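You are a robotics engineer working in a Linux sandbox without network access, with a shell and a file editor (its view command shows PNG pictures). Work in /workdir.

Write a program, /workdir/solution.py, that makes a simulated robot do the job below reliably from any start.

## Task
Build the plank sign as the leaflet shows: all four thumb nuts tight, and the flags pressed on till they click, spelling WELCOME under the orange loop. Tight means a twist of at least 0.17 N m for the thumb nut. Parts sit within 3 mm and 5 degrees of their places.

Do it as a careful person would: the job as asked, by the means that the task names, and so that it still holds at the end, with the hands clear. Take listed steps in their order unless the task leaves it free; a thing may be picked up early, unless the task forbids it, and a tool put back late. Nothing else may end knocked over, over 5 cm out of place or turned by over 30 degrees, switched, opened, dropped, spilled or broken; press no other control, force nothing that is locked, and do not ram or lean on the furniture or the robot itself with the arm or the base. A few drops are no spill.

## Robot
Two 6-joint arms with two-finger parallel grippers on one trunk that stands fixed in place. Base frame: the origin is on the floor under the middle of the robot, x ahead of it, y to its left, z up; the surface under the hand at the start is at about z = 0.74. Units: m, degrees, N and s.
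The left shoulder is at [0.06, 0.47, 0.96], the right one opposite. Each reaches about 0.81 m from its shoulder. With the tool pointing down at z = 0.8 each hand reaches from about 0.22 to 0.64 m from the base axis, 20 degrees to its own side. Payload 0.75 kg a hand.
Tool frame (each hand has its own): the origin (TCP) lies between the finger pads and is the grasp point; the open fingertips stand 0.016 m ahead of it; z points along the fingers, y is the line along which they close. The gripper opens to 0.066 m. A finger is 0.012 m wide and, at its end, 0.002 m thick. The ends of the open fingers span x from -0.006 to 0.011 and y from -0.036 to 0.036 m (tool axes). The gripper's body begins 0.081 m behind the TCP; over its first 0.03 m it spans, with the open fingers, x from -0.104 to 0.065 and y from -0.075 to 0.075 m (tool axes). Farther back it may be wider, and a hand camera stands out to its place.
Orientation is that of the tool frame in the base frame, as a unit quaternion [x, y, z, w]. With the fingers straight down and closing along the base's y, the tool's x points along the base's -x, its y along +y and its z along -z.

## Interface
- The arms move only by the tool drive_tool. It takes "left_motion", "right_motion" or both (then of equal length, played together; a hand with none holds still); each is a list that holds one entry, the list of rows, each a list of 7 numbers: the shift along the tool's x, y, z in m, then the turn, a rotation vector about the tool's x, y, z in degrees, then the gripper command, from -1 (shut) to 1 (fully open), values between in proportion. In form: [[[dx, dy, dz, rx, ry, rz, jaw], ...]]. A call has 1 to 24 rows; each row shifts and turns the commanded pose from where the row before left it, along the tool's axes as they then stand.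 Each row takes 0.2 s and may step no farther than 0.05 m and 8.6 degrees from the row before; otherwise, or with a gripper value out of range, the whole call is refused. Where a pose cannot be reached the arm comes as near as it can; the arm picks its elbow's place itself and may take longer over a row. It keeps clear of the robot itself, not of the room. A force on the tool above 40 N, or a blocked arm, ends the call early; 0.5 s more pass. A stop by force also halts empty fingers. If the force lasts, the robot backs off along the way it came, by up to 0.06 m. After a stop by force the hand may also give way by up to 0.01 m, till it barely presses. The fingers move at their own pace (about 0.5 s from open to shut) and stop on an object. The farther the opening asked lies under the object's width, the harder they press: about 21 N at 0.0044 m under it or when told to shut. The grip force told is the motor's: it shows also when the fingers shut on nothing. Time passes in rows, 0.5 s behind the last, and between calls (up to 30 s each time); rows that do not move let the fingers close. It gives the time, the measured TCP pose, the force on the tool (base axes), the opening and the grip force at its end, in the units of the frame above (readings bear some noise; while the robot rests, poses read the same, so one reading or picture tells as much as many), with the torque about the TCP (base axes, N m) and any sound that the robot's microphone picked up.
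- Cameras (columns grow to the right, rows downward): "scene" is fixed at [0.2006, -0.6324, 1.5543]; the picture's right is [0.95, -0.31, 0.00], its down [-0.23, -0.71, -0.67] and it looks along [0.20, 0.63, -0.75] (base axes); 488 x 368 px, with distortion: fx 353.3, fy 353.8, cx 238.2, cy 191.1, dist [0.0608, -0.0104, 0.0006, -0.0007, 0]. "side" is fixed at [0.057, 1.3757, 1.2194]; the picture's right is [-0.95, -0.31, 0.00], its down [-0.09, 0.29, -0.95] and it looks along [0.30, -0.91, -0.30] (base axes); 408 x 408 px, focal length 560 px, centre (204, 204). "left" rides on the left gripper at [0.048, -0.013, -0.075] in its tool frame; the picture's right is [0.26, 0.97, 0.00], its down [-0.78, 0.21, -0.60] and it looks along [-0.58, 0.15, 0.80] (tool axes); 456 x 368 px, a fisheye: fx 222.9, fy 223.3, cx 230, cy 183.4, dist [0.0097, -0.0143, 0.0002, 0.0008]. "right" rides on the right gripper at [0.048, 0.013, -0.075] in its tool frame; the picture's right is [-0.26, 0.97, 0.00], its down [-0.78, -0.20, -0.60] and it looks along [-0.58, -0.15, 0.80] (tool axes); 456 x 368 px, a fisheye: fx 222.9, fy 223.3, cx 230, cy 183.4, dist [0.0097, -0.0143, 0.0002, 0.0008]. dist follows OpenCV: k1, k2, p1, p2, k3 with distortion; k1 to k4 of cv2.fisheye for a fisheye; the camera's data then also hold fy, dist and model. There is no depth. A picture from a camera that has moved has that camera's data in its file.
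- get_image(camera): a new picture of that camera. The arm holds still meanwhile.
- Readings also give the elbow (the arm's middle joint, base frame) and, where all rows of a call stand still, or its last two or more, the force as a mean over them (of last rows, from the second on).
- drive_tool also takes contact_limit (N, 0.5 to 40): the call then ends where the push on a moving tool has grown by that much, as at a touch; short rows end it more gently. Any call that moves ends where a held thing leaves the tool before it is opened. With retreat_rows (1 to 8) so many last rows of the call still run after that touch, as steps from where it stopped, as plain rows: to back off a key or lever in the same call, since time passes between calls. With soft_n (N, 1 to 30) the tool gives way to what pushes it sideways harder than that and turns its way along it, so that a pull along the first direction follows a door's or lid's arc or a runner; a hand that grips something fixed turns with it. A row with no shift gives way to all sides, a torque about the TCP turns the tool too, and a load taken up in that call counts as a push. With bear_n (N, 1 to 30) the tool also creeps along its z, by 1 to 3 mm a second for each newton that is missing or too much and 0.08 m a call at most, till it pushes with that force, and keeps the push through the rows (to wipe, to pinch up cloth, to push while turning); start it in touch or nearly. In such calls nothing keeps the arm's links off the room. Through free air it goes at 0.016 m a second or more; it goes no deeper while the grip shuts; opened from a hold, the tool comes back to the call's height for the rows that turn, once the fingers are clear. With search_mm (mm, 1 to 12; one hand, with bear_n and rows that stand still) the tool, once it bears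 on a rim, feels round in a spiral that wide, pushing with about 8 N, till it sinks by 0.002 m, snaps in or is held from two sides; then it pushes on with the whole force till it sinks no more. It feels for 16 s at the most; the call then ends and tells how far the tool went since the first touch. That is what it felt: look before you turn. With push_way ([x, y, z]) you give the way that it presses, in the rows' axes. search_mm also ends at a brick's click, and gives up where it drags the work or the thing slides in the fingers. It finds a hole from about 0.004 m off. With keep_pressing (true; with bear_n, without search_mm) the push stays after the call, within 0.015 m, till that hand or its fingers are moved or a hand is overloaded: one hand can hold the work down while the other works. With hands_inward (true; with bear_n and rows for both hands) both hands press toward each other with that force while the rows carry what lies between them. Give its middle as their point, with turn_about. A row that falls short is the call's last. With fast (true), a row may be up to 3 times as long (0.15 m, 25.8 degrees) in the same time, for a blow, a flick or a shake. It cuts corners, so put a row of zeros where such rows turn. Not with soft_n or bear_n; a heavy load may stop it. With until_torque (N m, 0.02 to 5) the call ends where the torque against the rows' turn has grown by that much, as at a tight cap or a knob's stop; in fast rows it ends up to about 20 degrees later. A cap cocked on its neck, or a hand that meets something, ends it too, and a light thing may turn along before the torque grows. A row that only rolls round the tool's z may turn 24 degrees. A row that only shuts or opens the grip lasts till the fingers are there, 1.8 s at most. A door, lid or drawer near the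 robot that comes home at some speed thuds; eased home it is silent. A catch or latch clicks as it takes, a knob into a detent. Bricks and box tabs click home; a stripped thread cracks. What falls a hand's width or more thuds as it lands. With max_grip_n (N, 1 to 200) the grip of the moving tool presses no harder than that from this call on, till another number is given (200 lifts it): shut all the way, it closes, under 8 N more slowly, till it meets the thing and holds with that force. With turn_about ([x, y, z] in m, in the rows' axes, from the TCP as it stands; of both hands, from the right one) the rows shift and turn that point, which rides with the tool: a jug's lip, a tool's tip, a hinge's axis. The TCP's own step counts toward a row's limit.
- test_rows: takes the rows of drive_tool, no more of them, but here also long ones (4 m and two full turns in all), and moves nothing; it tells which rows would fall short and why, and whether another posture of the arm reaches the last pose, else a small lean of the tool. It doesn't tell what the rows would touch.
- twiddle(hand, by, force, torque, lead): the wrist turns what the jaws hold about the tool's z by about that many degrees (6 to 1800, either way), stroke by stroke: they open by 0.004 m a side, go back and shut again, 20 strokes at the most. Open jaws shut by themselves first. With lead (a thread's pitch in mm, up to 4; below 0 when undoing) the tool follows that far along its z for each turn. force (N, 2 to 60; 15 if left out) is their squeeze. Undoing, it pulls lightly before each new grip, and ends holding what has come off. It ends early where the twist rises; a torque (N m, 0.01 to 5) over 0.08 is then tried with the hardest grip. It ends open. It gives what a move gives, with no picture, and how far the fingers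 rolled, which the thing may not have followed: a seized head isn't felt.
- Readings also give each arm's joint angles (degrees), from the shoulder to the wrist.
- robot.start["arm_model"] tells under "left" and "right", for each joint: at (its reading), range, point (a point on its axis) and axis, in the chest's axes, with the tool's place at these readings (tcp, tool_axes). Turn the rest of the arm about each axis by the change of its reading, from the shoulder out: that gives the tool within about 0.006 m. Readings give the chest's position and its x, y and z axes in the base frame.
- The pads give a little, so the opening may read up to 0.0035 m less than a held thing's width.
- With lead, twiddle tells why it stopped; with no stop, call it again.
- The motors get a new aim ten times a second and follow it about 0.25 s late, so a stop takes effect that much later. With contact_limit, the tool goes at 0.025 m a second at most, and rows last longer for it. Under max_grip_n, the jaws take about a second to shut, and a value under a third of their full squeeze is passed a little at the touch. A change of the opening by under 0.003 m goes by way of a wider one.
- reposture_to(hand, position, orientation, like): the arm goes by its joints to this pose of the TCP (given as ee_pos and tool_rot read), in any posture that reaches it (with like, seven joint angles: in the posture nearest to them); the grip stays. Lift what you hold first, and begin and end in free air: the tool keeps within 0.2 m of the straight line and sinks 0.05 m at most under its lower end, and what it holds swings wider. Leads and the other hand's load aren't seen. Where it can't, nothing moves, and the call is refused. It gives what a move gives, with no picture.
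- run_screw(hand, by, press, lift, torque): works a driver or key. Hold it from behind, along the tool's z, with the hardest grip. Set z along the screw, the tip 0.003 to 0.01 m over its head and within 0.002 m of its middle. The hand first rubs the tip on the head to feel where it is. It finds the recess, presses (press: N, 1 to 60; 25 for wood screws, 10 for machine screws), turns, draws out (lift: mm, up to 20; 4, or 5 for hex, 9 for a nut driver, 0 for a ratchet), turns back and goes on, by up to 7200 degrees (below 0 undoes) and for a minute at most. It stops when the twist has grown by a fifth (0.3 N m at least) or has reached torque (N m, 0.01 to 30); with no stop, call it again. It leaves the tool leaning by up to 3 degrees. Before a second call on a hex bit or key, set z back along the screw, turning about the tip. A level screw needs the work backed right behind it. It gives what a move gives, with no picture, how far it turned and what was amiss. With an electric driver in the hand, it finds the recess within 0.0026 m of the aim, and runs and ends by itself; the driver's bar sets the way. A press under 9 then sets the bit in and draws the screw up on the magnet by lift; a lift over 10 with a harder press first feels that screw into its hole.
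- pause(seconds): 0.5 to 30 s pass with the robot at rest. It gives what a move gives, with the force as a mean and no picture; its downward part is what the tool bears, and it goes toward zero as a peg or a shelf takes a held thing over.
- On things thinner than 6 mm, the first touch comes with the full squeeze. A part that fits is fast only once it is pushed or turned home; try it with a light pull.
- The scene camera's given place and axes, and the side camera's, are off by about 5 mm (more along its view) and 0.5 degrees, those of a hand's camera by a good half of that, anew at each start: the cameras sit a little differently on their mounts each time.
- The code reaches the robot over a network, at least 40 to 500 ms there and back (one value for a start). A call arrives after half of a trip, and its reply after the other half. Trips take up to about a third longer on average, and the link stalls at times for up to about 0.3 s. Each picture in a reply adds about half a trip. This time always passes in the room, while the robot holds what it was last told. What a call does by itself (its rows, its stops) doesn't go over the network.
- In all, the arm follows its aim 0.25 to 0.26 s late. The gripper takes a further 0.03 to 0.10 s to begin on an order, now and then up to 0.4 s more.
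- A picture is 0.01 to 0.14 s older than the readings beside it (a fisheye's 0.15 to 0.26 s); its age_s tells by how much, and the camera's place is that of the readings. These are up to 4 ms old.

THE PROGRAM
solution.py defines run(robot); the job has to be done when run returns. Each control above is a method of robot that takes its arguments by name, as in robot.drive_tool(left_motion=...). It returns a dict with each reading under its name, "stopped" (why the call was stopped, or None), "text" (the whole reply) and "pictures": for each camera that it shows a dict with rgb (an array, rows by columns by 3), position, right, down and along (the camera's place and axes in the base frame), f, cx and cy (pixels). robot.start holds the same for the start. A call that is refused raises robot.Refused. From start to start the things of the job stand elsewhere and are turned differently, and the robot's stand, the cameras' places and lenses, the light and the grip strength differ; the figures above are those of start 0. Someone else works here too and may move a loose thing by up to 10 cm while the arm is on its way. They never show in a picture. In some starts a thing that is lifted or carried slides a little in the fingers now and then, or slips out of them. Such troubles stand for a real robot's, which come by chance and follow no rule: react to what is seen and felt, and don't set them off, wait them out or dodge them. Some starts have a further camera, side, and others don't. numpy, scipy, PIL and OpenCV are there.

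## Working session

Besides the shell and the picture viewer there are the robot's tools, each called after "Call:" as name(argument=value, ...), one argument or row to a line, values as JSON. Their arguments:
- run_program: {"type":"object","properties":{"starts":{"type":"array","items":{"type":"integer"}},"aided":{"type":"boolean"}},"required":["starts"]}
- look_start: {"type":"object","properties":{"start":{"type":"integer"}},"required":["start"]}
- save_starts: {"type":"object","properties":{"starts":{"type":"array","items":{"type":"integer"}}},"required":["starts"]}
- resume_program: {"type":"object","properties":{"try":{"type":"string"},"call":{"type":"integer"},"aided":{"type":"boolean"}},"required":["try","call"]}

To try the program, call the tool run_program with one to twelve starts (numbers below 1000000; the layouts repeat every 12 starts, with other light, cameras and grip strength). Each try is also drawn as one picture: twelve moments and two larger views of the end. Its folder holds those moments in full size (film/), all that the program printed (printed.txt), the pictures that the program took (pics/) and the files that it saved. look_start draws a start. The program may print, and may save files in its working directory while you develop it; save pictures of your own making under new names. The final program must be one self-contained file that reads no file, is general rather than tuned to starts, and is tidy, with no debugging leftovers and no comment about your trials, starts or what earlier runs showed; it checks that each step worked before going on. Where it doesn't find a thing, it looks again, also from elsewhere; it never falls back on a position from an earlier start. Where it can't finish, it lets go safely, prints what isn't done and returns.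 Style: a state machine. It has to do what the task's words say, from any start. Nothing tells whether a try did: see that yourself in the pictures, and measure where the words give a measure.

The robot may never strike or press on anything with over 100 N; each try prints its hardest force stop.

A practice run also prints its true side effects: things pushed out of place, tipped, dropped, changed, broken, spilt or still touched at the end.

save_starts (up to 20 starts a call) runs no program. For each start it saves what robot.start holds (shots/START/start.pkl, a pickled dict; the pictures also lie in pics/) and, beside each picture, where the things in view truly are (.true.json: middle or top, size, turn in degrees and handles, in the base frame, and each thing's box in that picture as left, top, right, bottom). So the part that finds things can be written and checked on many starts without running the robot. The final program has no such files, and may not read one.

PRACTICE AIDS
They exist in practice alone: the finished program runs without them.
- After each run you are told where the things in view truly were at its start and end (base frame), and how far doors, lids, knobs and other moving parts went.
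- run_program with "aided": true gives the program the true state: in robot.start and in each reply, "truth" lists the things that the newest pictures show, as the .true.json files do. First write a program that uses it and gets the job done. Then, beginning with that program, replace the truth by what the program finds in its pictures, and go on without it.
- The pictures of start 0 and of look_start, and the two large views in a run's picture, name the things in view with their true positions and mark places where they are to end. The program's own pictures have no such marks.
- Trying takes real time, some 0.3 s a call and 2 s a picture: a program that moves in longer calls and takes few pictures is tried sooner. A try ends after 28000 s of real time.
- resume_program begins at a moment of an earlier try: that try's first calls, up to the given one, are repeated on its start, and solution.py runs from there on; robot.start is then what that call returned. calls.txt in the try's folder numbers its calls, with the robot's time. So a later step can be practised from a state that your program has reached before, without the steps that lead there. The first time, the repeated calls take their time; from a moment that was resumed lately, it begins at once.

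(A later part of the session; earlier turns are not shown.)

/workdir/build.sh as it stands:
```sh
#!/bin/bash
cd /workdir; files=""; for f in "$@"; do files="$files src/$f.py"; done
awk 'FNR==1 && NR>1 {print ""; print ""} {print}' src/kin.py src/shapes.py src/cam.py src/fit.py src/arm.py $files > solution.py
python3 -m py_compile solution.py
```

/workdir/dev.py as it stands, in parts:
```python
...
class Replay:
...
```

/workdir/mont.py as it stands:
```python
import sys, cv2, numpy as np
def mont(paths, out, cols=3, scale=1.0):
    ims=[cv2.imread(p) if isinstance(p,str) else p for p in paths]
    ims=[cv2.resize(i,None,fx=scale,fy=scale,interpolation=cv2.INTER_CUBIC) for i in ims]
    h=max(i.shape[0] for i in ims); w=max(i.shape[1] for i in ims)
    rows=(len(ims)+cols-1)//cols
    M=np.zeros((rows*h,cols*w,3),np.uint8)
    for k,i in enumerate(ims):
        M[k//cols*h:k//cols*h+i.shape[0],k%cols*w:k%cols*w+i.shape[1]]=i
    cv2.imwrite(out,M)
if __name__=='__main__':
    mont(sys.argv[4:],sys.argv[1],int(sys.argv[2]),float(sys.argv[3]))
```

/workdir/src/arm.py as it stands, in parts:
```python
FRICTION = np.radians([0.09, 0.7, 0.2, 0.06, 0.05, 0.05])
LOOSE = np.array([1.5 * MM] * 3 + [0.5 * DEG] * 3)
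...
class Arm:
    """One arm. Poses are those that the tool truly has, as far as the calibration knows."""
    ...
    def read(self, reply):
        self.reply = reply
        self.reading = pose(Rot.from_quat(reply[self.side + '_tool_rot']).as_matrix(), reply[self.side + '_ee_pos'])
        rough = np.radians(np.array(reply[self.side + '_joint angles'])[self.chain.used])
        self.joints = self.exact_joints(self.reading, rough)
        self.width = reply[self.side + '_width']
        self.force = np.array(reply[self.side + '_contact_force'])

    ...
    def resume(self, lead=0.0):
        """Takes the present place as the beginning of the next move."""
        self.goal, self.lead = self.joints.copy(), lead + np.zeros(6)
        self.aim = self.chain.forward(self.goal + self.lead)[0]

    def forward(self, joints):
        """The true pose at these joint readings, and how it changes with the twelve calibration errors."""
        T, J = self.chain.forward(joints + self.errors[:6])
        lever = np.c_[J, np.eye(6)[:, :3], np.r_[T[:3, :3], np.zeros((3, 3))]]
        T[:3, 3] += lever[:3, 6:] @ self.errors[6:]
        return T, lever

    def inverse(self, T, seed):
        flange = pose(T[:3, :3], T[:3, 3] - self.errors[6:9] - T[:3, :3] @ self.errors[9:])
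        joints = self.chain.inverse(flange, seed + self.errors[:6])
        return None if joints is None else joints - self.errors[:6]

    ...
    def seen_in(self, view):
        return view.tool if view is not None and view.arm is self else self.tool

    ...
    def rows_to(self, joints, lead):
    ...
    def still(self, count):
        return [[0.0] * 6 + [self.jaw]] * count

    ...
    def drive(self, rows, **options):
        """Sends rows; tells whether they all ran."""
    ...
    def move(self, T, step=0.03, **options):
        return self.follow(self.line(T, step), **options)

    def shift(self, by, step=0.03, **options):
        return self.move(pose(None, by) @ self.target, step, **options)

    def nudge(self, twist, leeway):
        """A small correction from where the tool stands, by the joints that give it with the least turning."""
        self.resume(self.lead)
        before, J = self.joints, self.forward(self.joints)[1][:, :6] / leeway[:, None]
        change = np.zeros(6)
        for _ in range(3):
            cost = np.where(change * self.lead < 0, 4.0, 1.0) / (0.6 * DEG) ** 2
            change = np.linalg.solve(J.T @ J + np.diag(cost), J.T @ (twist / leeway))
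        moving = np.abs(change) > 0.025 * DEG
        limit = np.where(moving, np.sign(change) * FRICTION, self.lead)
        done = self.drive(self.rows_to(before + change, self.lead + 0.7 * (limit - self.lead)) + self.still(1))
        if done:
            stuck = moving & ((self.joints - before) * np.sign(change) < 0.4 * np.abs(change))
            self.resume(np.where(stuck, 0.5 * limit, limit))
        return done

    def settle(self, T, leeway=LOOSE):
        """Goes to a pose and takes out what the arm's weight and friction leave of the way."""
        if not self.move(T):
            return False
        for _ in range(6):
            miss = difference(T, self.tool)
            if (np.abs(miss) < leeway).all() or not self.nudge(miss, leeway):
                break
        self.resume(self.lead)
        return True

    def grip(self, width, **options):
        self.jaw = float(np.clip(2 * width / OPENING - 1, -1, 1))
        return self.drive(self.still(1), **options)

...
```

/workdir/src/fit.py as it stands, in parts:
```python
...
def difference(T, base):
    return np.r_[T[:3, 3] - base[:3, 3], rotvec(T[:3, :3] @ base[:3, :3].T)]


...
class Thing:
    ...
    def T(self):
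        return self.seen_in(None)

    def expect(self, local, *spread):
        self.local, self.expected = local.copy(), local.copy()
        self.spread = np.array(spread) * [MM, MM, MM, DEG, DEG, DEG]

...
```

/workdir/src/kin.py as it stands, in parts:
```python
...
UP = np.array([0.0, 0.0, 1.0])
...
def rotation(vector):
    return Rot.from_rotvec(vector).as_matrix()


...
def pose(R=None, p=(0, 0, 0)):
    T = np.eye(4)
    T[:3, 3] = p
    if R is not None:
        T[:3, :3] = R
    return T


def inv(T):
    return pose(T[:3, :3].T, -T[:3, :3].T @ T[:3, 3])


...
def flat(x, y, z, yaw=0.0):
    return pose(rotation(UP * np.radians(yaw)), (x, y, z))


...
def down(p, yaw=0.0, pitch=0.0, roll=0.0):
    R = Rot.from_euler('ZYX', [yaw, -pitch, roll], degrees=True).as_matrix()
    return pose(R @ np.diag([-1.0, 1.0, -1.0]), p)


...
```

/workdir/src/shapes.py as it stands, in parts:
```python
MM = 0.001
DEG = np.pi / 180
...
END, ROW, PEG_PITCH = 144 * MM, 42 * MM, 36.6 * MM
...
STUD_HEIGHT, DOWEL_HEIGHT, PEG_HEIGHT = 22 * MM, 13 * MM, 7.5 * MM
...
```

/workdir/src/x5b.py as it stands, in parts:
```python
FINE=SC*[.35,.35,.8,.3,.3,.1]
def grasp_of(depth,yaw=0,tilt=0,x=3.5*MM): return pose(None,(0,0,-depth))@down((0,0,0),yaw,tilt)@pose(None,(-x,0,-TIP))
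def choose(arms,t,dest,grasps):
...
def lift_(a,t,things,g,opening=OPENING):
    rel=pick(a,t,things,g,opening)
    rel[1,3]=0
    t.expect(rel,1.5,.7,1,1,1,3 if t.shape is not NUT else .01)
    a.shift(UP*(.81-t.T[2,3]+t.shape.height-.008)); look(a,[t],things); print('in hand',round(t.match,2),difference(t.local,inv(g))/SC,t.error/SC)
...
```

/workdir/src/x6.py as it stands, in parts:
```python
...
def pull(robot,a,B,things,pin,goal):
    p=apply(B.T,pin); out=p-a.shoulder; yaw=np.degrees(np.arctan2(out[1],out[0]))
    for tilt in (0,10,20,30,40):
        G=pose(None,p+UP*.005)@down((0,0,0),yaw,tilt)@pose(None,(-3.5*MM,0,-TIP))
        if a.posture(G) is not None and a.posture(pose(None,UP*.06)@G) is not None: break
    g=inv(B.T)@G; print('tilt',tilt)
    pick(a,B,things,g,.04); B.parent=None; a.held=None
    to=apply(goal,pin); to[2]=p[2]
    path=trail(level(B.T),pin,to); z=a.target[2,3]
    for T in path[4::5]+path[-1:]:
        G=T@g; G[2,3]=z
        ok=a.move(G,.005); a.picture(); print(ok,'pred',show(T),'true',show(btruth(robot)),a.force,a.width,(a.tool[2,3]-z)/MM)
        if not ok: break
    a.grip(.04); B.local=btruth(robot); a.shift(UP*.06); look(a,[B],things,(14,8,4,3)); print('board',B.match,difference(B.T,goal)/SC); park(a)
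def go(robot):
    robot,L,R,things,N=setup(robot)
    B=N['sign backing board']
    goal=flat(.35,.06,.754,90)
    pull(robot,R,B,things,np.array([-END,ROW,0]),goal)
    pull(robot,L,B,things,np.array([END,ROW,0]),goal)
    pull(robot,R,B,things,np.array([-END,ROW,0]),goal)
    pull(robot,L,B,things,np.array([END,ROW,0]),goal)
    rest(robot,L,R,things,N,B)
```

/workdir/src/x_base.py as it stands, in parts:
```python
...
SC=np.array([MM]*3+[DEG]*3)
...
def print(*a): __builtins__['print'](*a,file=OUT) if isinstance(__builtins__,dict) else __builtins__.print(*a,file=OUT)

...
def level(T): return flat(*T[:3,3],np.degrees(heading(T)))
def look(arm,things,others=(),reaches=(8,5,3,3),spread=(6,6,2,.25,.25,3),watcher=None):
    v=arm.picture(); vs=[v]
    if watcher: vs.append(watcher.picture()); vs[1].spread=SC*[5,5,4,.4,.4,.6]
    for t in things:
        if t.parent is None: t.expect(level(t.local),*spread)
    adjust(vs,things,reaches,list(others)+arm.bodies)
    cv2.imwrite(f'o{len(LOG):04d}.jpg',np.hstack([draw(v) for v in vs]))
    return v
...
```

View /workdir/v/a.png

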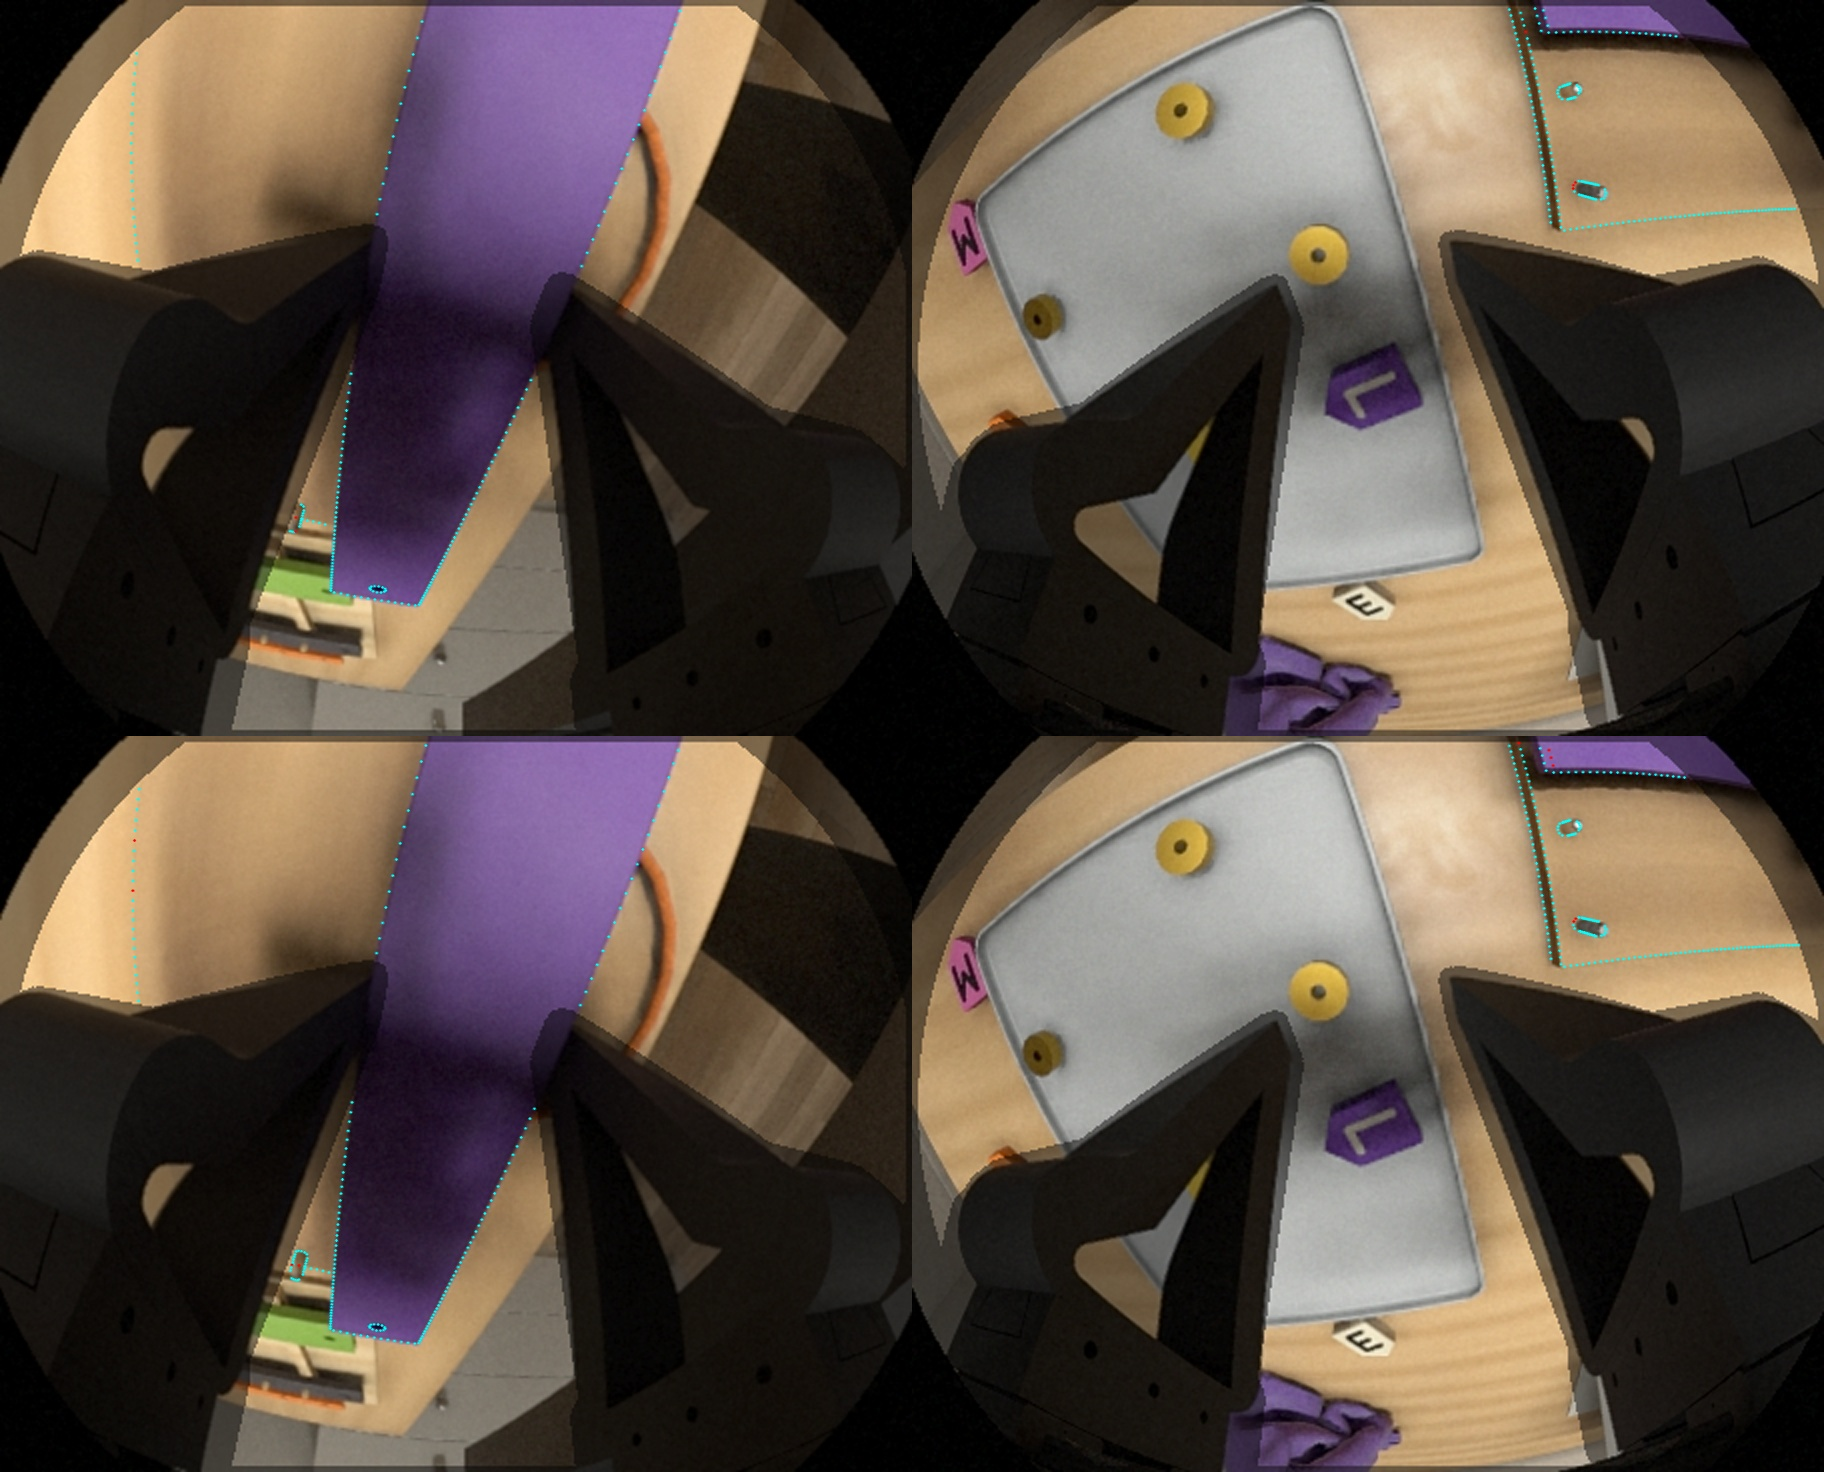

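```bash
cd /workdir; cat > j1.py <<'E'
exec(open('dev.py').read())
def trace(path,side):
    rp=Replay(path); a=Arm(rp,side); aim=a.reading.copy(); out=[]
    for i,l in enumerate(rp.log[1:],1):
        r=l['reply']
        if 'left_ee_pos' not in r: continue
        q0=a.joints.copy(); a.read(r); rows=l['args'].get(side+'_motion')
        if l['kind']!='drive_tool' or r['stopped']: 
            if rows or l['args'].get('hand')==side: aim=a.reading.copy()
            continue
        if not rows: continue
        for row in rows[0]: aim=aim@pose(rotation(np.radians(row[3:6])),row[:3])
        qa=a.chain.inverse(aim,a.joints)
        if qa is None: continue
        out.append((i,a.joints.copy(),qa,a.joints-q0,a.force.copy(),np.array(r[side+'_wrist_torque']),a.chain.forward(a.joints)[1]))
    return out
if __name__=='__main__':
    for i,q,qa,dq,f,t,J in trace(sys.argv[1],sys.argv[2]):
        if i>=int(sys.argv[3]): print(i,'moved',dq/DEG,'aim-q',(qa-q)/DEG,'tau',J.T@np.r_[f,t])
E
python3 j1.py runs/013_start5/log.pkl left 150
```

```text
150 moved [-42.92 -38.5   12.28   0.69  25.68   2.8 ] aim-q [ 0.67 -0.33 -0.7  -1.11  0.08  0.92] tau [-0.02  1.32  1.44 -0.01 -0.39 -0.01]
152 moved [  9.83  47.07 -26.57   0.38 -19.63  14.62] aim-q [ 0.11  0.46 -0.62 -1.44 -0.19  1.1 ] tau [-0.06  0.52  3.59 -0.03  2.23 -0.  ]
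154 moved [-0.11  5.46  0.64  0.14 -6.17 -0.17] aim-q [-0.24  0.29 -0.14 -1.61 -0.03  0.91] tau [ 0.5  -1.26 -0.33  0.23  0.33  0.04]
155 moved [-0.47 -0.01  0.04 -0.13 -0.36 -0.26] aim-q [-0.07 -0.93 -0.62 -1.77  0.12  1.1 ] tau [0.02 1.59 1.03 0.13 0.21 0.08]
156 moved [ 0.08 -0.38 -0.01 -0.59 -0.56  0.5 ] aim-q [ 0.07 -1.12 -0.79 -1.41  0.69  0.72] tau [-0.26  2.25 -0.44 -0.06 -0.79  0.  ]
157 moved [-0.04 -0.   -0.06  0.27  0.24 -0.46] aim-q [ 0.28 -1.15 -0.41 -1.74  0.66  1.27] tau [-0.11  1.92 -0.68 -0.16 -1.19 -0.08]
158 moved [ 0.37 -0.   -0.08 -0.48  0.56  0.68] aim-q [ 0.08 -1.16 -0.2  -1.4   0.28  0.82] tau [ 0.01  1.42 -1.24  0.1  -1.43  0.06]
160 moved [-0.02  0.55  0.09 -0.03 -1.01  0.03] aim-q [-0.18  0.29 -0.37 -1.51  0.12  0.93] tau [ 0.24 -0.98  0.9   0.11  1.03 -0.02]
161 moved [-0.    0.4  -0.07 -0.06 -0.07  0.04] aim-q [-0.23  0.26 -0.49 -1.5   0.07  0.93] tau [-0.09 -0.16  2.35  0.05  1.7   0.05]
163 moved [-0.09  1.2   0.02 -0.01 -1.47 -0.04] aim-q [-0.27  0.45 -0.54 -1.56  0.17  1.05] tau [ 0.08 -1.3   0.57  0.16  0.92  0.1 ]
164 moved [ 0.01  0.12  0.06 -0.12 -0.4   0.1 ] aim-q [-0.27  0.5  -0.58 -1.43  0.59  0.99] tau [-0.05 -0.93  0.06  0.09  0.49  0.06]
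165 moved [-0.02  0.24 -0.04  0.03  0.28  0.41] aim-q [-0.09  0.27 -0.17 -1.34  0.53  0.61] tau [-0.03 -1.03 -0.41  0.05 -0.04  0.07]
166 moved [ 0.08 -0.02 -0.02 -0.04  0.29 -0.25] aim-q [-0.01 -0.81 -0.42 -1.43  0.38  0.66] tau [-0.    1.48 -0.49 -0.15 -0.56 -0.07]
167 moved [ 0.02 -0.05  0.02 -0.1   0.18  0.08] aim-q [-0.02 -1.12 -0.59 -1.31  0.17  0.51] tau [ 0.07  2.39  0.34  0.09 -0.45  0.04]
168 moved [ 0.01 -0.06 -0.03  0.01 -0.27 -0.22] aim-q [-0.01 -1.12 -0.8  -1.19  0.3   0.65] tau [-0.19  2.61  0.9  -0.11 -0.17 -0.03]
169 moved [ 0.01 -0.1   0.07  0.26 -0.15 -0.06] aim-q [-0.03 -1.01 -0.87 -1.45  0.45  0.7 ] tau [-0.46  0.22  0.67 -0.06  0.21  0.05]
170 moved [ 0.01 -5.47 -0.79  0.16  6.39 -0.2 ] aim-q [ 0.06 -1.08 -1.11 -1.45  0.6   0.79] tau [ 0.53  2.88  1.04  0.1  -0.52 -0.07]
172 moved [ 44.75   8.12 -14.36  -1.33   6.54 128.92] aim-q [-0.1   0.67 -0.79 -0.15  0.7  -0.1 ] tau [0.14 1.18 3.52 0.23 1.97 0.01]
175 moved [-0.    2.17  0.2  -0.56 -2.38  0.45] aim-q [ 0.01  0.62 -0.07 -0.17  0.38  0.06] tau [ 0.03 -1.84 -1.56  0.06 -0.3   0.05]
178 moved [ 0.19  0.04  0.11  0.02 -0.02  0.35] aim-q [ 0.06  0.56  0.22  0.42  0.17 -0.4 ] tau [-0.28 -2.63 -2.41 -0.2  -0.66 -0.03]
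181 moved [-0.07  0.03  0.73  1.2  -0.21 -0.98] aim-q [-0.24 -0.68  0.24  0.03  0.09 -0.42] tau [ 0.22  0.33 -3.55 -0.05 -2.49  0.01]
184 moved [-0.18 -0.07  0.04 -0.13  0.04 -0.35] aim-q [-0.07 -0.92 -0.54 -0.01  0.16 -0.19] tau [-0.09  2.54  0.12  0.07 -0.77  0.04]
187 moved [ 0.03 -0.02 -0.84  0.16  0.36  0.16] aim-q [ 0.19 -0.89 -0.55 -0.02  0.21 -0.1 ] tau [-0.44  3.28  2.18 -0.2   0.17 -0.03]
190 moved [ 0.38 -0.1  -0.19 -0.14  0.34  0.44] aim-q [ 0.01  0.34 -0.48 -0.12  0.13 -0.28] tau [-0.42  1.43  3.13  0.04  1.56  0.04]
193 moved [-0.08  0.62 -0.24 -0.17  0.01 -0.14] aim-q [-0.26  0.45 -0.37 -0.22  0.2  -0.07] tau [-0.03  0.89  3.26  0.18  1.93  0.05]
196 moved [-0.02  0.03 -0.09 -0.09  0.19  0.03] aim-q [-0.33 -0.77  0.13 -0.11  0.18 -0.12] tau [ 0.43  1.7  -0.34  0.17 -1.06 -0.01]
199 moved [-0.08 -0.12  0.17 -0.14 -0.02  0.08] aim-q [-0.26 -1.19  0.26  0.15  0.21 -0.06] tau [ 0.61  0.92 -3.71  0.08 -3.01 -0.03]
202 moved [-0.11 -0.44  0.64  0.07  0.02 -0.14] aim-q [-0.26 -1.17  0.26 -0.01 -0.04 -0.16] tau [ 0.35  0.18 -4.41 -0.   -3.03 -0.  ]
205 moved [-0.06 -0.1   0.25  0.12 -0.65 -0.18] aim-q [-0.33 -1.15  0.2   0.15  0.19 -0.3 ] tau [ 0.32  0.75 -3.98 -0.03 -2.87 -0.03]
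206 moved [-0.17  0.01  0.25  0.33 -0.58 -0.42] aim-q [-0.16  0.67  0.05 -0.22  0.25  0.2 ] tau [ 0.26 -1.   -0.77  0.03 -0.05 -0.04]
209 moved [-0.01  0.04  0.17 -0.08 -0.43  0.05] aim-q [-0.14  0.97 -0.07 -0.17  0.29  0.19] tau [ 0.35 -3.36 -1.68  0.04  0.23 -0.02]
212 moved [-0.   -0.03  0.06 -0.04 -0.14  0.02] aim-q [-0.14  1.34 -0.08 -0.16  0.04  0.17] tau [ 0.32 -5.47 -2.2   0.06  0.64  0.01]
215 moved [ 0.01 -1.33 -0.23 -0.02  2.66  0.33] aim-q [-0.15 -0.91 -0.7   0.    0.12 -0.3 ] tau [-0.06  3.37  1.77  0.06 -0.16  0.04]
```

```bash
cd /workdir; cat > j2.py <<'E'
from j1 import *
for p in sorted(glob.glob('runs/0[01]*/log.pkl')):
  if int(p[5:8])<8: continue
  for side in ('left','right'):
    try: tr=trace(p,side)
    except Exception as e: print(p,e); continue
    if len(tr)<20: continue
    res=[]
    for j in range(6):
        last=None; d=[]; same=[]
        for i,q,qa,dq,f,t,J in tr:
            if abs(dq[j])>(.35 if j<3 else .6)*DEG:
                cur=(np.sign(dq[j]),(qa-q)[j]/DEG,np.abs(dq).max())
                if last and cur[2]<15*DEG:
                    (d if cur[0]!=last[0] else same).append(cur[0]*(cur[1]-last[1])/2)
                last=cur
        res.append(f'{np.median(d):5.2f}±{np.std(d):.2f}({len(d)})' if len(d)>1 else '-')
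    print(p[5:15],side,*res)
E
python3 j2.py 2>&1 | grep -v Warn
```

```text
008_start0 left - -0.01±0.41(3)  0.07±0.19(2) - - -
008_start4 left - -0.10±0.51(3) -0.21±0.26(8) -  0.04±0.25(4) -
008_start7 left - -0.03±0.41(3)  0.01±0.42(4) - - -
008_start8 left - - -0.15±0.35(4) - - -
009_start7 left - - -0.26±0.28(3) - -0.42±0.03(2) -
010_start0 left  0.02±0.07(7)  0.70±0.06(6)  0.37±0.13(13)  0.11±0.09(4)  0.02±0.14(11)  0.07±0.04(5)
012_start5 left -0.01±0.05(3)  0.85±0.32(19)  0.32±0.23(12)  0.12±0.13(5)  0.14±0.27(18)  0.02±0.07(4)
012_start5 right  0.08±0.02(2)  0.81±0.26(10)  0.26±0.41(16)  0.03±0.15(5)  0.13±0.33(9)  0.03±0.10(3)
013_start5 left  0.08±0.01(2)  0.79±0.11(8)  0.40±0.22(11) -0.11±0.15(4)  0.24±0.13(7)  0.02±0.13(3)
013_start5 right  0.10±0.09(3)  0.80±0.02(2)  0.35±0.16(4) - -0.05±0.15(2) -0.08±0.00(2)
```

```bash
cd /workdir; python3 - <<'E'
s=open('src/arm.py').read()
s=s.replace("[0.09, 0.7, 0.2, 0.06, 0.05, 0.05]","[0.07, 0.78, 0.33, 0.06, 0.1, 0.04]")
a=s.index("    def nudge("); b=s.index("    def settle(")
s=s[:a]+'''    def nudge(self, twist, leeway):
        """A small correction from where the tool stands, by the joints that give it with the least turning."""
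        self.resume(self.lead)
        before, J = self.joints, self.forward(self.joints)[1][:, :6] / leeway[:, None]
        change = np.zeros(6)
        for _ in range(3):
            cost = np.where(change * self.lead < 0, 4.0, 1.0) / (0.6 * DEG) ** 2
            change = np.linalg.solve(J.T @ J + np.diag(cost), J.T @ (twist / leeway))
        moving = np.abs(change) > 0.025 * DEG
        limit = np.where(moving, np.sign(change) * FRICTION, self.lead)
        done = self.drive(self.rows_to(before + change, self.lead + 0.85 * (limit - self.lead)) + self.still(1))
        if done:
            stuck = moving & ((self.joints - before) * np.sign(change) < 0.4 * np.abs(change))
            self.resume(np.where(stuck, 0.7 * limit, limit))
        return done

    def creep(self, T, leeway, tries=8):
        """Takes out what the arm's weight and friction leave of the way to a pose."""
        for n in range(tries):
            miss = difference(T, self.tool)
            if (np.abs(miss) < leeway * (1 + 0.15 * n)).all() or not self.nudge(miss, leeway):
                break
        self.resume(self.lead)
        return n

'''+s[b:]
a=s.index("        for _ in range(6):\n            miss = difference(T, self.tool)"); b=s.index("    def grip(")
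s=s[:a]+"        self.creep(T, leeway)\n        return True\n\n"+s[b:]
open('src/arm.py','w').write(s)
E
cat > src/x7.py <<'E'
def align(a,t,B,things,seat,h,watcher=None,lee=FINE,first=True):
    mounted=[p for p in things if p.parent is B]
    want=lambda h: level(B.T)@pose(None,UP*h)@seat@inv(t.local)
    if first: a.move(want(.81-(B.T@seat)[2,3]+t.shape.height-.008)); look(a,[B,t]+mounted,things,(14,8,4,3),watcher=watcher)
    a.move(want(h+.003))
    for i in range(5):
        v=look(a,[B,t]+mounted,things,watcher=watcher)
        G=B.T@pose(None,UP*h)@seat@inv(t.local); e=difference(G,v.tool)
        print(' ',i,round(B.match,2),round(t.match,2),'err',e/SC)
        if (np.abs(e)<lee*2).all() or i==4: break
        n=a.creep(G,lee*1.3); print('     creep',n,difference(G,a.tool)/SC)
    a.resume(a.lead)
def search(a,t,B,things,seat,watcher=None,bear=8,mm=4):
    T0=a.tool; mounted=[p for p in things if p.parent is B]
    a.drive(a.still(3),bear_n=bear,search_mm=mm); a.resume()
    v=look(a,[B,t]+mounted,things,watcher=watcher); r=difference(inv(B.T)@t.seen_in(v),seat)
    print('  searched',difference(a.tool,T0)/SC,a.force,'rel',r/SC,round(t.match,2))
    return r
def rest(robot,L,R,things,N,B):
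    name,y,top='purple plank',ROW,STUD_HEIGHT
    P=N[name]; seat=flat(0,y,8*MM); a,g=choose([L],P,B.T@seat,[grasp_of(6*MM,y) for y in (0,180)])
    W=B.T@seat
    R.move(down([W[0,3]+.04,W[1,3]-.235,.85],0,0))
    lift_(L,P,things,g); first=True
    for off in ((0,0,0),(2,0,0),(0,2.5,0),(0,0,.8),(-1.5,-1.5,-.5),(0,0,0)):
        print('OFFSET',off)
        s=seat@flat(off[0]*MM,off[1]*MM,0,off[2])
        align(L,P,B,things,s,top+.003,R,first=first); first=False
        r=search(L,P,B,things,seat,R)
        L.shift(UP*(top+.008-r[2]),.004); P.expect(P.local,1.5,.7,1,1,2,2); look(L,[B,P],things,(10,6,4,3),watcher=R); print('in hand',difference(P.local,inv(g))/SC,L.width)
E
python3 - <<'E'
s=open('/workdir/src/x6.py').read()
s=s.replace("for T in path[4::5]+path[-1:]:","for T in path[14::15]+path[-1:]:").replace("goal=flat(.35,.06,.754,90)","goal=flat(.35,.07,.754,90)")
a=s.index("    pull(robot,R"); b=s.index("    rest(")
s=s[:a]+"    pull(robot,R,B,things,np.array([-END,ROW,0]),flat(.35,.10,.754,90))\n    pull(robot,L,B,things,np.array([END,ROW,0]),goal)\n"+s[b:]
open('/workdir/src/x6.py','w').write(s)
E
./build.sh x_base x5b x6 x7
```

```text
(no output)
```

Call:
run_program(
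  starts=[5],
  aided=true,
)

```text
start 5: the program ran to its end; ended at 457 s after 347 calls; force stops 0; side effects: we top is still touched; picture: runs/014_start5/film.png
truly, at the start (base frame, m): sign backing board middle [0.481, 0.051, 0.758], turned 43.0 degrees; purple plank middle [0.473, 0.361, 0.76], turned 5.0 degrees; black plank middle [0.475, 0.43, 0.764], turned 5.0 degrees; green plank middle [0.479, 0.293, 0.76], turned 5.0 degrees; end strap middle [0.386, 0.483, 0.758], turned -85.0 degrees; end strap middle [0.545, 0.499, 0.758], turned -85.0 degrees; thumb nut middle [0.375, -0.347, 0.75], turned -66.0 degrees; thumb nut middle [0.556, -0.319, 0.75], turned -139.0 degrees; thumb nut middle [0.317, -0.22, 0.75], turned -58.0 degrees; thumb nut middle [0.397, -0.184, 0.75], turned 9.0 degrees; orange letter flag middle [0.446, -0.464, 0.746], turned -48.0 degrees; cream letter flag middle [0.45, -0.341, 0.75], turned -168.0 degrees; purple letter flag middle [0.468, -0.185, 0.75], turned 10.0 degrees; green letter flag middle [0.264, -0.157, 0.746], turned -154.0 degrees; yellow letter flag middle [0.483, -0.277, 0.75], turned -93.0 degrees; pink letter flag middle [0.304, -0.395, 0.746], turned -104.0 degrees
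truly, at the end (base frame, m): sign backing board middle [0.313, 0.065, 0.758], turned 86.0 degrees; purple plank middle [0.302, 0.094, 0.777], turned 86.0 degrees; black plank middle [0.475, 0.43, 0.764], turned 5.0 degrees; green plank middle [0.479, 0.293, 0.76], turned 5.0 degrees; end strap middle [0.386, 0.483, 0.758], turned -85.0 degrees; end strap middle [0.545, 0.499, 0.758], turned -85.0 degrees; thumb nut middle [0.375, -0.347, 0.75], turned -66.0 degrees; thumb nut middle [0.556, -0.319, 0.75], turned -139.0 degrees; thumb nut middle [0.317, -0.22, 0.75], turned -58.0 degrees; thumb nut middle [0.397, -0.184, 0.75], turned 9.0 degrees; orange letter flag middle [0.446, -0.464, 0.746], turned -48.0 degrees; cream letter flag middle [0.45, -0.341, 0.75], turned -168.0 degrees; purple letter flag middle [0.468, -0.185, 0.75], turned 10.0 degrees; green letter flag middle [0.264, -0.157, 0.746], turned -154.0 degrees; yellow letter flag middle [0.483, -0.277, 0.75], turned -93.0 degrees; pink letter flag middle [0.304, -0.395, 0.746], turned -104.0 degrees
```

```bash
cd /workdir; cat runs/014_start5/out.txt | tail -n +14 | cut -c1-330
```

```text
pick sign backing board 0.92 [ 1.32 -0.41  9.13 -0.13 -0.12 -0.07] [0.1  0.08 0.55 0.16 0.16 0.05]
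at grasp [ 0.33 -0.29 -0.14 -0.07 -0.19  0.09] [-16.3  12.    2.5]
width 0.005 25.7 [ 0.43 -0.58 -0.14 -0.06 -0.18  0.23]
True pred [421.02  21.48  53.36] true [423.37  25.66  53.  ] [ 15.1 -10.6  -5.3] 0.005 0.017540315428443698
True pred [395.07  31.21  65.38] true [394.58  33.34  65.  ] [12.  -9.2 -6.7] 0.005 0.00927960522822957
True pred [369.15  47.5   77.02] true [366.89  45.04  76.  ] [ 9.5 -9.2 -8.4] 0.005 0.3624834466032789
True pred [342.8   68.08  87.15] true [339.45  66.57  86.  ] [ 7.7 -7.6 -9.5] 0.005 1.7437192602876017
board 0.9188161984841987 [-10.7   -3.08   2.35   0.15   0.07  -4.34]
pick purple plank 1.0 [-1.67  0.56 16.99 -0.32 -0.31 -0.03] [0.67 0.07 0.13 0.24 0.11 0.03]
pick purple plank 1.0 [ 0.46  0.24  8.96 -0.23  0.03  0.06] [0.67 0.07 0.12 0.24 0.11 0.03]
at grasp [ 0.75 -0.09  0.37  0.04  0.    0.17] [ 2.2 -0.1  3.4]
width 0.0396 26.2 [ 0.73 -0.14  0.04  0.17 -0.11 -0.05]
in hand 0.97 [ 0.17  0.42 -0.09  0.18  0.31  0.07] [0.75 0.05 0.16 0.69 0.1  0.03]
OFFSET (0, 0, 0)
  0 0.75 0.97 err [ 2.42  2.78 -1.68 -0.06  0.92  0.36]
     creep 3 [ 0.51  0.3  -0.3   0.07  0.32  0.12]
  1 0.79 0.96 err [ 1.82  2.19 -0.17  0.48  0.39  0.03]
     creep 5 [ 0.22 -0.63 -0.38 -0.16 -0.16 -0.13]
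  2 0.67 0.97 err [-1.8  -0.79  2.33 -0.13 -0.48 -0.12]
     creep 4 [ 0.46  0.05  1.32 -0.17 -0.13 -0.02]
  3 0.74 0.98 err [-0.14  0.1   4.78  0.52 -0.31 -0.66]
     creep 6 [ 0.07 -0.82  1.41 -0.16 -0.34  0.  ]
  4 0.6 0.98 err [ 2.61  3.91  0.05 -0.34  0.08  0.3 ]
  > drive_tool  | stopped in row 3 (left hand): it sank and bears again, or is held from two sides; the commanded pose is now the measured one
  searched [ -3.84   0.12 -27.49  -1.94  -1.01   0.83] [-0.1  1.2 -0.1] rel [-1.8   3.62  1.07 -1.04  0.43 -0.46] 0.89
in hand [-0.83  0.35  0.32 -0.22  1.1   0.6 ] 0.0396
OFFSET (2, 0, 0)
  0 0.71 0.99 err [2.5  2.04 0.11 0.4  0.08 0.01]
     creep 6 [ 0.7  -0.25  0.17  0.   -0.32 -0.13]
  1 0.65 0.98 err [ 0.74  3.96  0.07 -0.17 -0.79 -0.68]
     creep 5 [-0.38 -0.23 -0.19 -0.07  0.21  0.13]
  2 0.65 0.99 err [ 2.92  4.32 -0.95  0.09  0.93  0.3 ]
     creep 7 [ 1.59  0.73  0.6   0.04 -0.08  0.33]
  3 0.59 0.98 err [ 3.51  6.03 -2.51  0.22 -0.38  0.46]
     creep 5 [-0.5   0.02 -0.69  0.21 -0.05 -0.17]
  4 0.66 0.87 err [ 0.84  1.38 -3.4  -2.8   0.11 -0.33]
  searched [  4.88  -4.71 -12.41  -2.62  -2.38  -0.04] [ 9.2 -7.7 11.9] rel [ 3.01 -8.11 14.84 -0.63 -4.34  0.16] 0.75
in hand [ 1.65  0.24 -6.73 -1.66 -4.09  0.84] 0.0396
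OFFSET (0, 2.5, 0)
  0 0.5 0.95 err [10.19 -6.47  7.17 -3.79 -0.71 -1.34]
     creep 7 [0.84 0.22 0.43 0.09 0.21 0.  ]
  1 0.59 0.98 err [ 1.    2.19  0.5  -0.07 -0.56  1.16]
     creep 7 [-0.45  0.42 -0.05  0.08  0.11  0.14]
  2 0.55 0.97 err [ 2.5   3.7  -1.45 -0.27  0.18 -0.16]
     creep 4 [ 0.47 -0.46  0.19 -0.45  0.    0.15]
  3 0.61 0.97 err [ 2.58  3.17 -0.78 -0.92  0.64  0.33]
     creep 4 [-0.68  0.42  0.08 -0.12  0.53 -0.15]
  4 0.59 0.89 err [ 0.36 -0.8  -0.09 -1.19 -0.02  0.01]
  searched [ 4.41 -5.15 -8.73 -1.64 -0.85  0.46] [-5.1  7.4 10.8] rel [-2.81 -3.88 15.97 -1.1  -3.66  0.42] 0.76
in hand [  2.31   0.18  -8.33  -1.68 -11.65   0.09] 0.0396
OFFSET (0, 0, 0.8)
  0 0.57 0.79 err [ 2.37  0.87  4.56 -3.11 -0.58  0.23]
     creep 5 [ 0.07 -0.51 -0.59 -0.52  0.51 -0.04]
  1 0.56 0.96 err [ 2.7   0.81 -3.17 -1.03  0.72 -0.05]
     creep 5 [-0.07 -0.15 -0.73 -0.29  0.01 -0.23]
  2 0.65 0.9 err [ 2.41  2.23 -1.68 -2.18  0.35 -0.67]
     creep 6 [ 0.59  0.41  0.17 -0.48  0.33 -0.22]
  3 0.61 0.91 err [-1.29 -0.14  2.21 -3.42  0.62 -0.97]
     creep 7 [-0.77  0.29 -0.35 -1.03  0.55 -0.25]
  4 0.57 0.97 err [ 0.71  4.35 -0.26 -2.43  0.75 -0.02]
  searched [-0.3  -8.52 -6.87 -1.65 -0.7   1.63] [-6.6  9.4 13.3] rel [-9.82 -1.82 18.18 -0.98 -4.15  2.93] 0.9
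in hand [  8.44   0.18  -8.48  -1.32 -22.79  -0.48] 0.0396
OFFSET (-1.5, -1.5, -0.5)
  0 0.6 1.0 err [ 0.53 -4.66  7.33 -4.5  -0.54 -0.06]
     creep 7 [-0.28  0.11 -0.27 -1.5  -0.05 -0.15]
  1 0.61 0.99 err [ 1.86  1.69 -0.9  -1.49  0.05 -0.07]
     creep 7 [-0.51 -0.04 -0.11 -0.94 -0.11 -0.28]
  2 0.61 0.98 err [ 2.35  2.87 -2.14 -0.82 -0.1   0.29]
     creep 6 [-0.7  -0.23  0.04 -0.57  0.11  0.22]
  3 0.62 0.97 err [-0.49  2.6   0.19 -2.14 -0.39 -0.03]
     creep 7 [ 0.32  0.08 -0.91 -1.64 -0.    0.18]
  4 0.63 0.99 err [ 3.24  2.68 -1.93 -1.87  0.29  0.02]
  searched [ 3.57 -9.03 -6.32 -1.78  0.58  1.74] [-2.2  4.3  9.4] rel [-10.01  -3.58  20.4    0.24  -3.92   0.96] 0.95
in hand [  9.     0.24  -8.18  -1.09 -31.18  -0.48] 0.0396
OFFSET (0, 0, 0)
  0 0.66 0.98 err [ 1.54 -0.91  4.91 -4.61 -0.89 -0.82]
     creep 7 [-0.98 -1.25 -0.4  -2.23 -0.71 -0.43]
  1 0.58 1.0 err [ 0.32 -2.41  0.31 -2.21 -0.08 -0.73]
     creep 7 [-0.92  0.68 -1.85 -0.62 -0.25 -0.13]
  2 0.6 0.99 err [-0.71  2.65 -0.   -1.01  0.07 -0.3 ]
     creep 7 [-0.8   0.46 -1.09 -0.32 -0.14 -0.3 ]
  3 0.64 0.99 err [-2.22  1.18  1.33 -1.26 -0.7  -0.32]
     creep 7 [ 0.12 -0.6   0.18 -0.95 -0.53  0.2 ]
  4 0.6 0.97 err [-0.94 -4.16  3.02 -0.18 -1.13  0.86]
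  searched [  7.51 -10.95  -9.09   3.18   0.93   0.5 ] [-1.5 -1.5 10.3] rel [ -3.91 -11.71   9.26   2.04  -4.05  -0.07] 0.99
in hand [  8.24   0.21  -8.54  -1.69 -35.13  -0.67] 0.0396
```

```bash
cd /workdir; ls runs/014_start5/o*.jpg | head -24| tr '\n' ' '; f=($(ls runs/014_start5/o*.jpg)); python3 mont.py v/a.png 1 1 ${f[12]} ${f[15]}
```

```text
runs/014_start5/o0038.jpg runs/014_start5/o0042.jpg runs/014_start5/o0046.jpg runs/014_start5/o0053.jpg runs/014_start5/o0056.jpg runs/014_start5/o0060.jpg runs/014_start5/o0064.jpg runs/014_start5/o0079.jpg runs/014_start5/o0083.jpg runs/014_start5/o0086.jpg runs/014_start5/o0088.jpg runs/014_start5/o0092.jpg runs/014_start5/o0095.jpg runs/014_start5/o0098.jpg runs/014_start5/o0103.jpg runs/014_start5/o0110.jpg runs/014_start5/o0116.jpg runs/014_start5/o0124.jpg runs/014_start5/o0127.jpg runs/014_start5/o0130.jpg runs/014_start5/o0133.jpg runs/014_start5/o0141.jpg runs/014_start5/o0148.jpg runs/014_start5/o0158.jpg 
```

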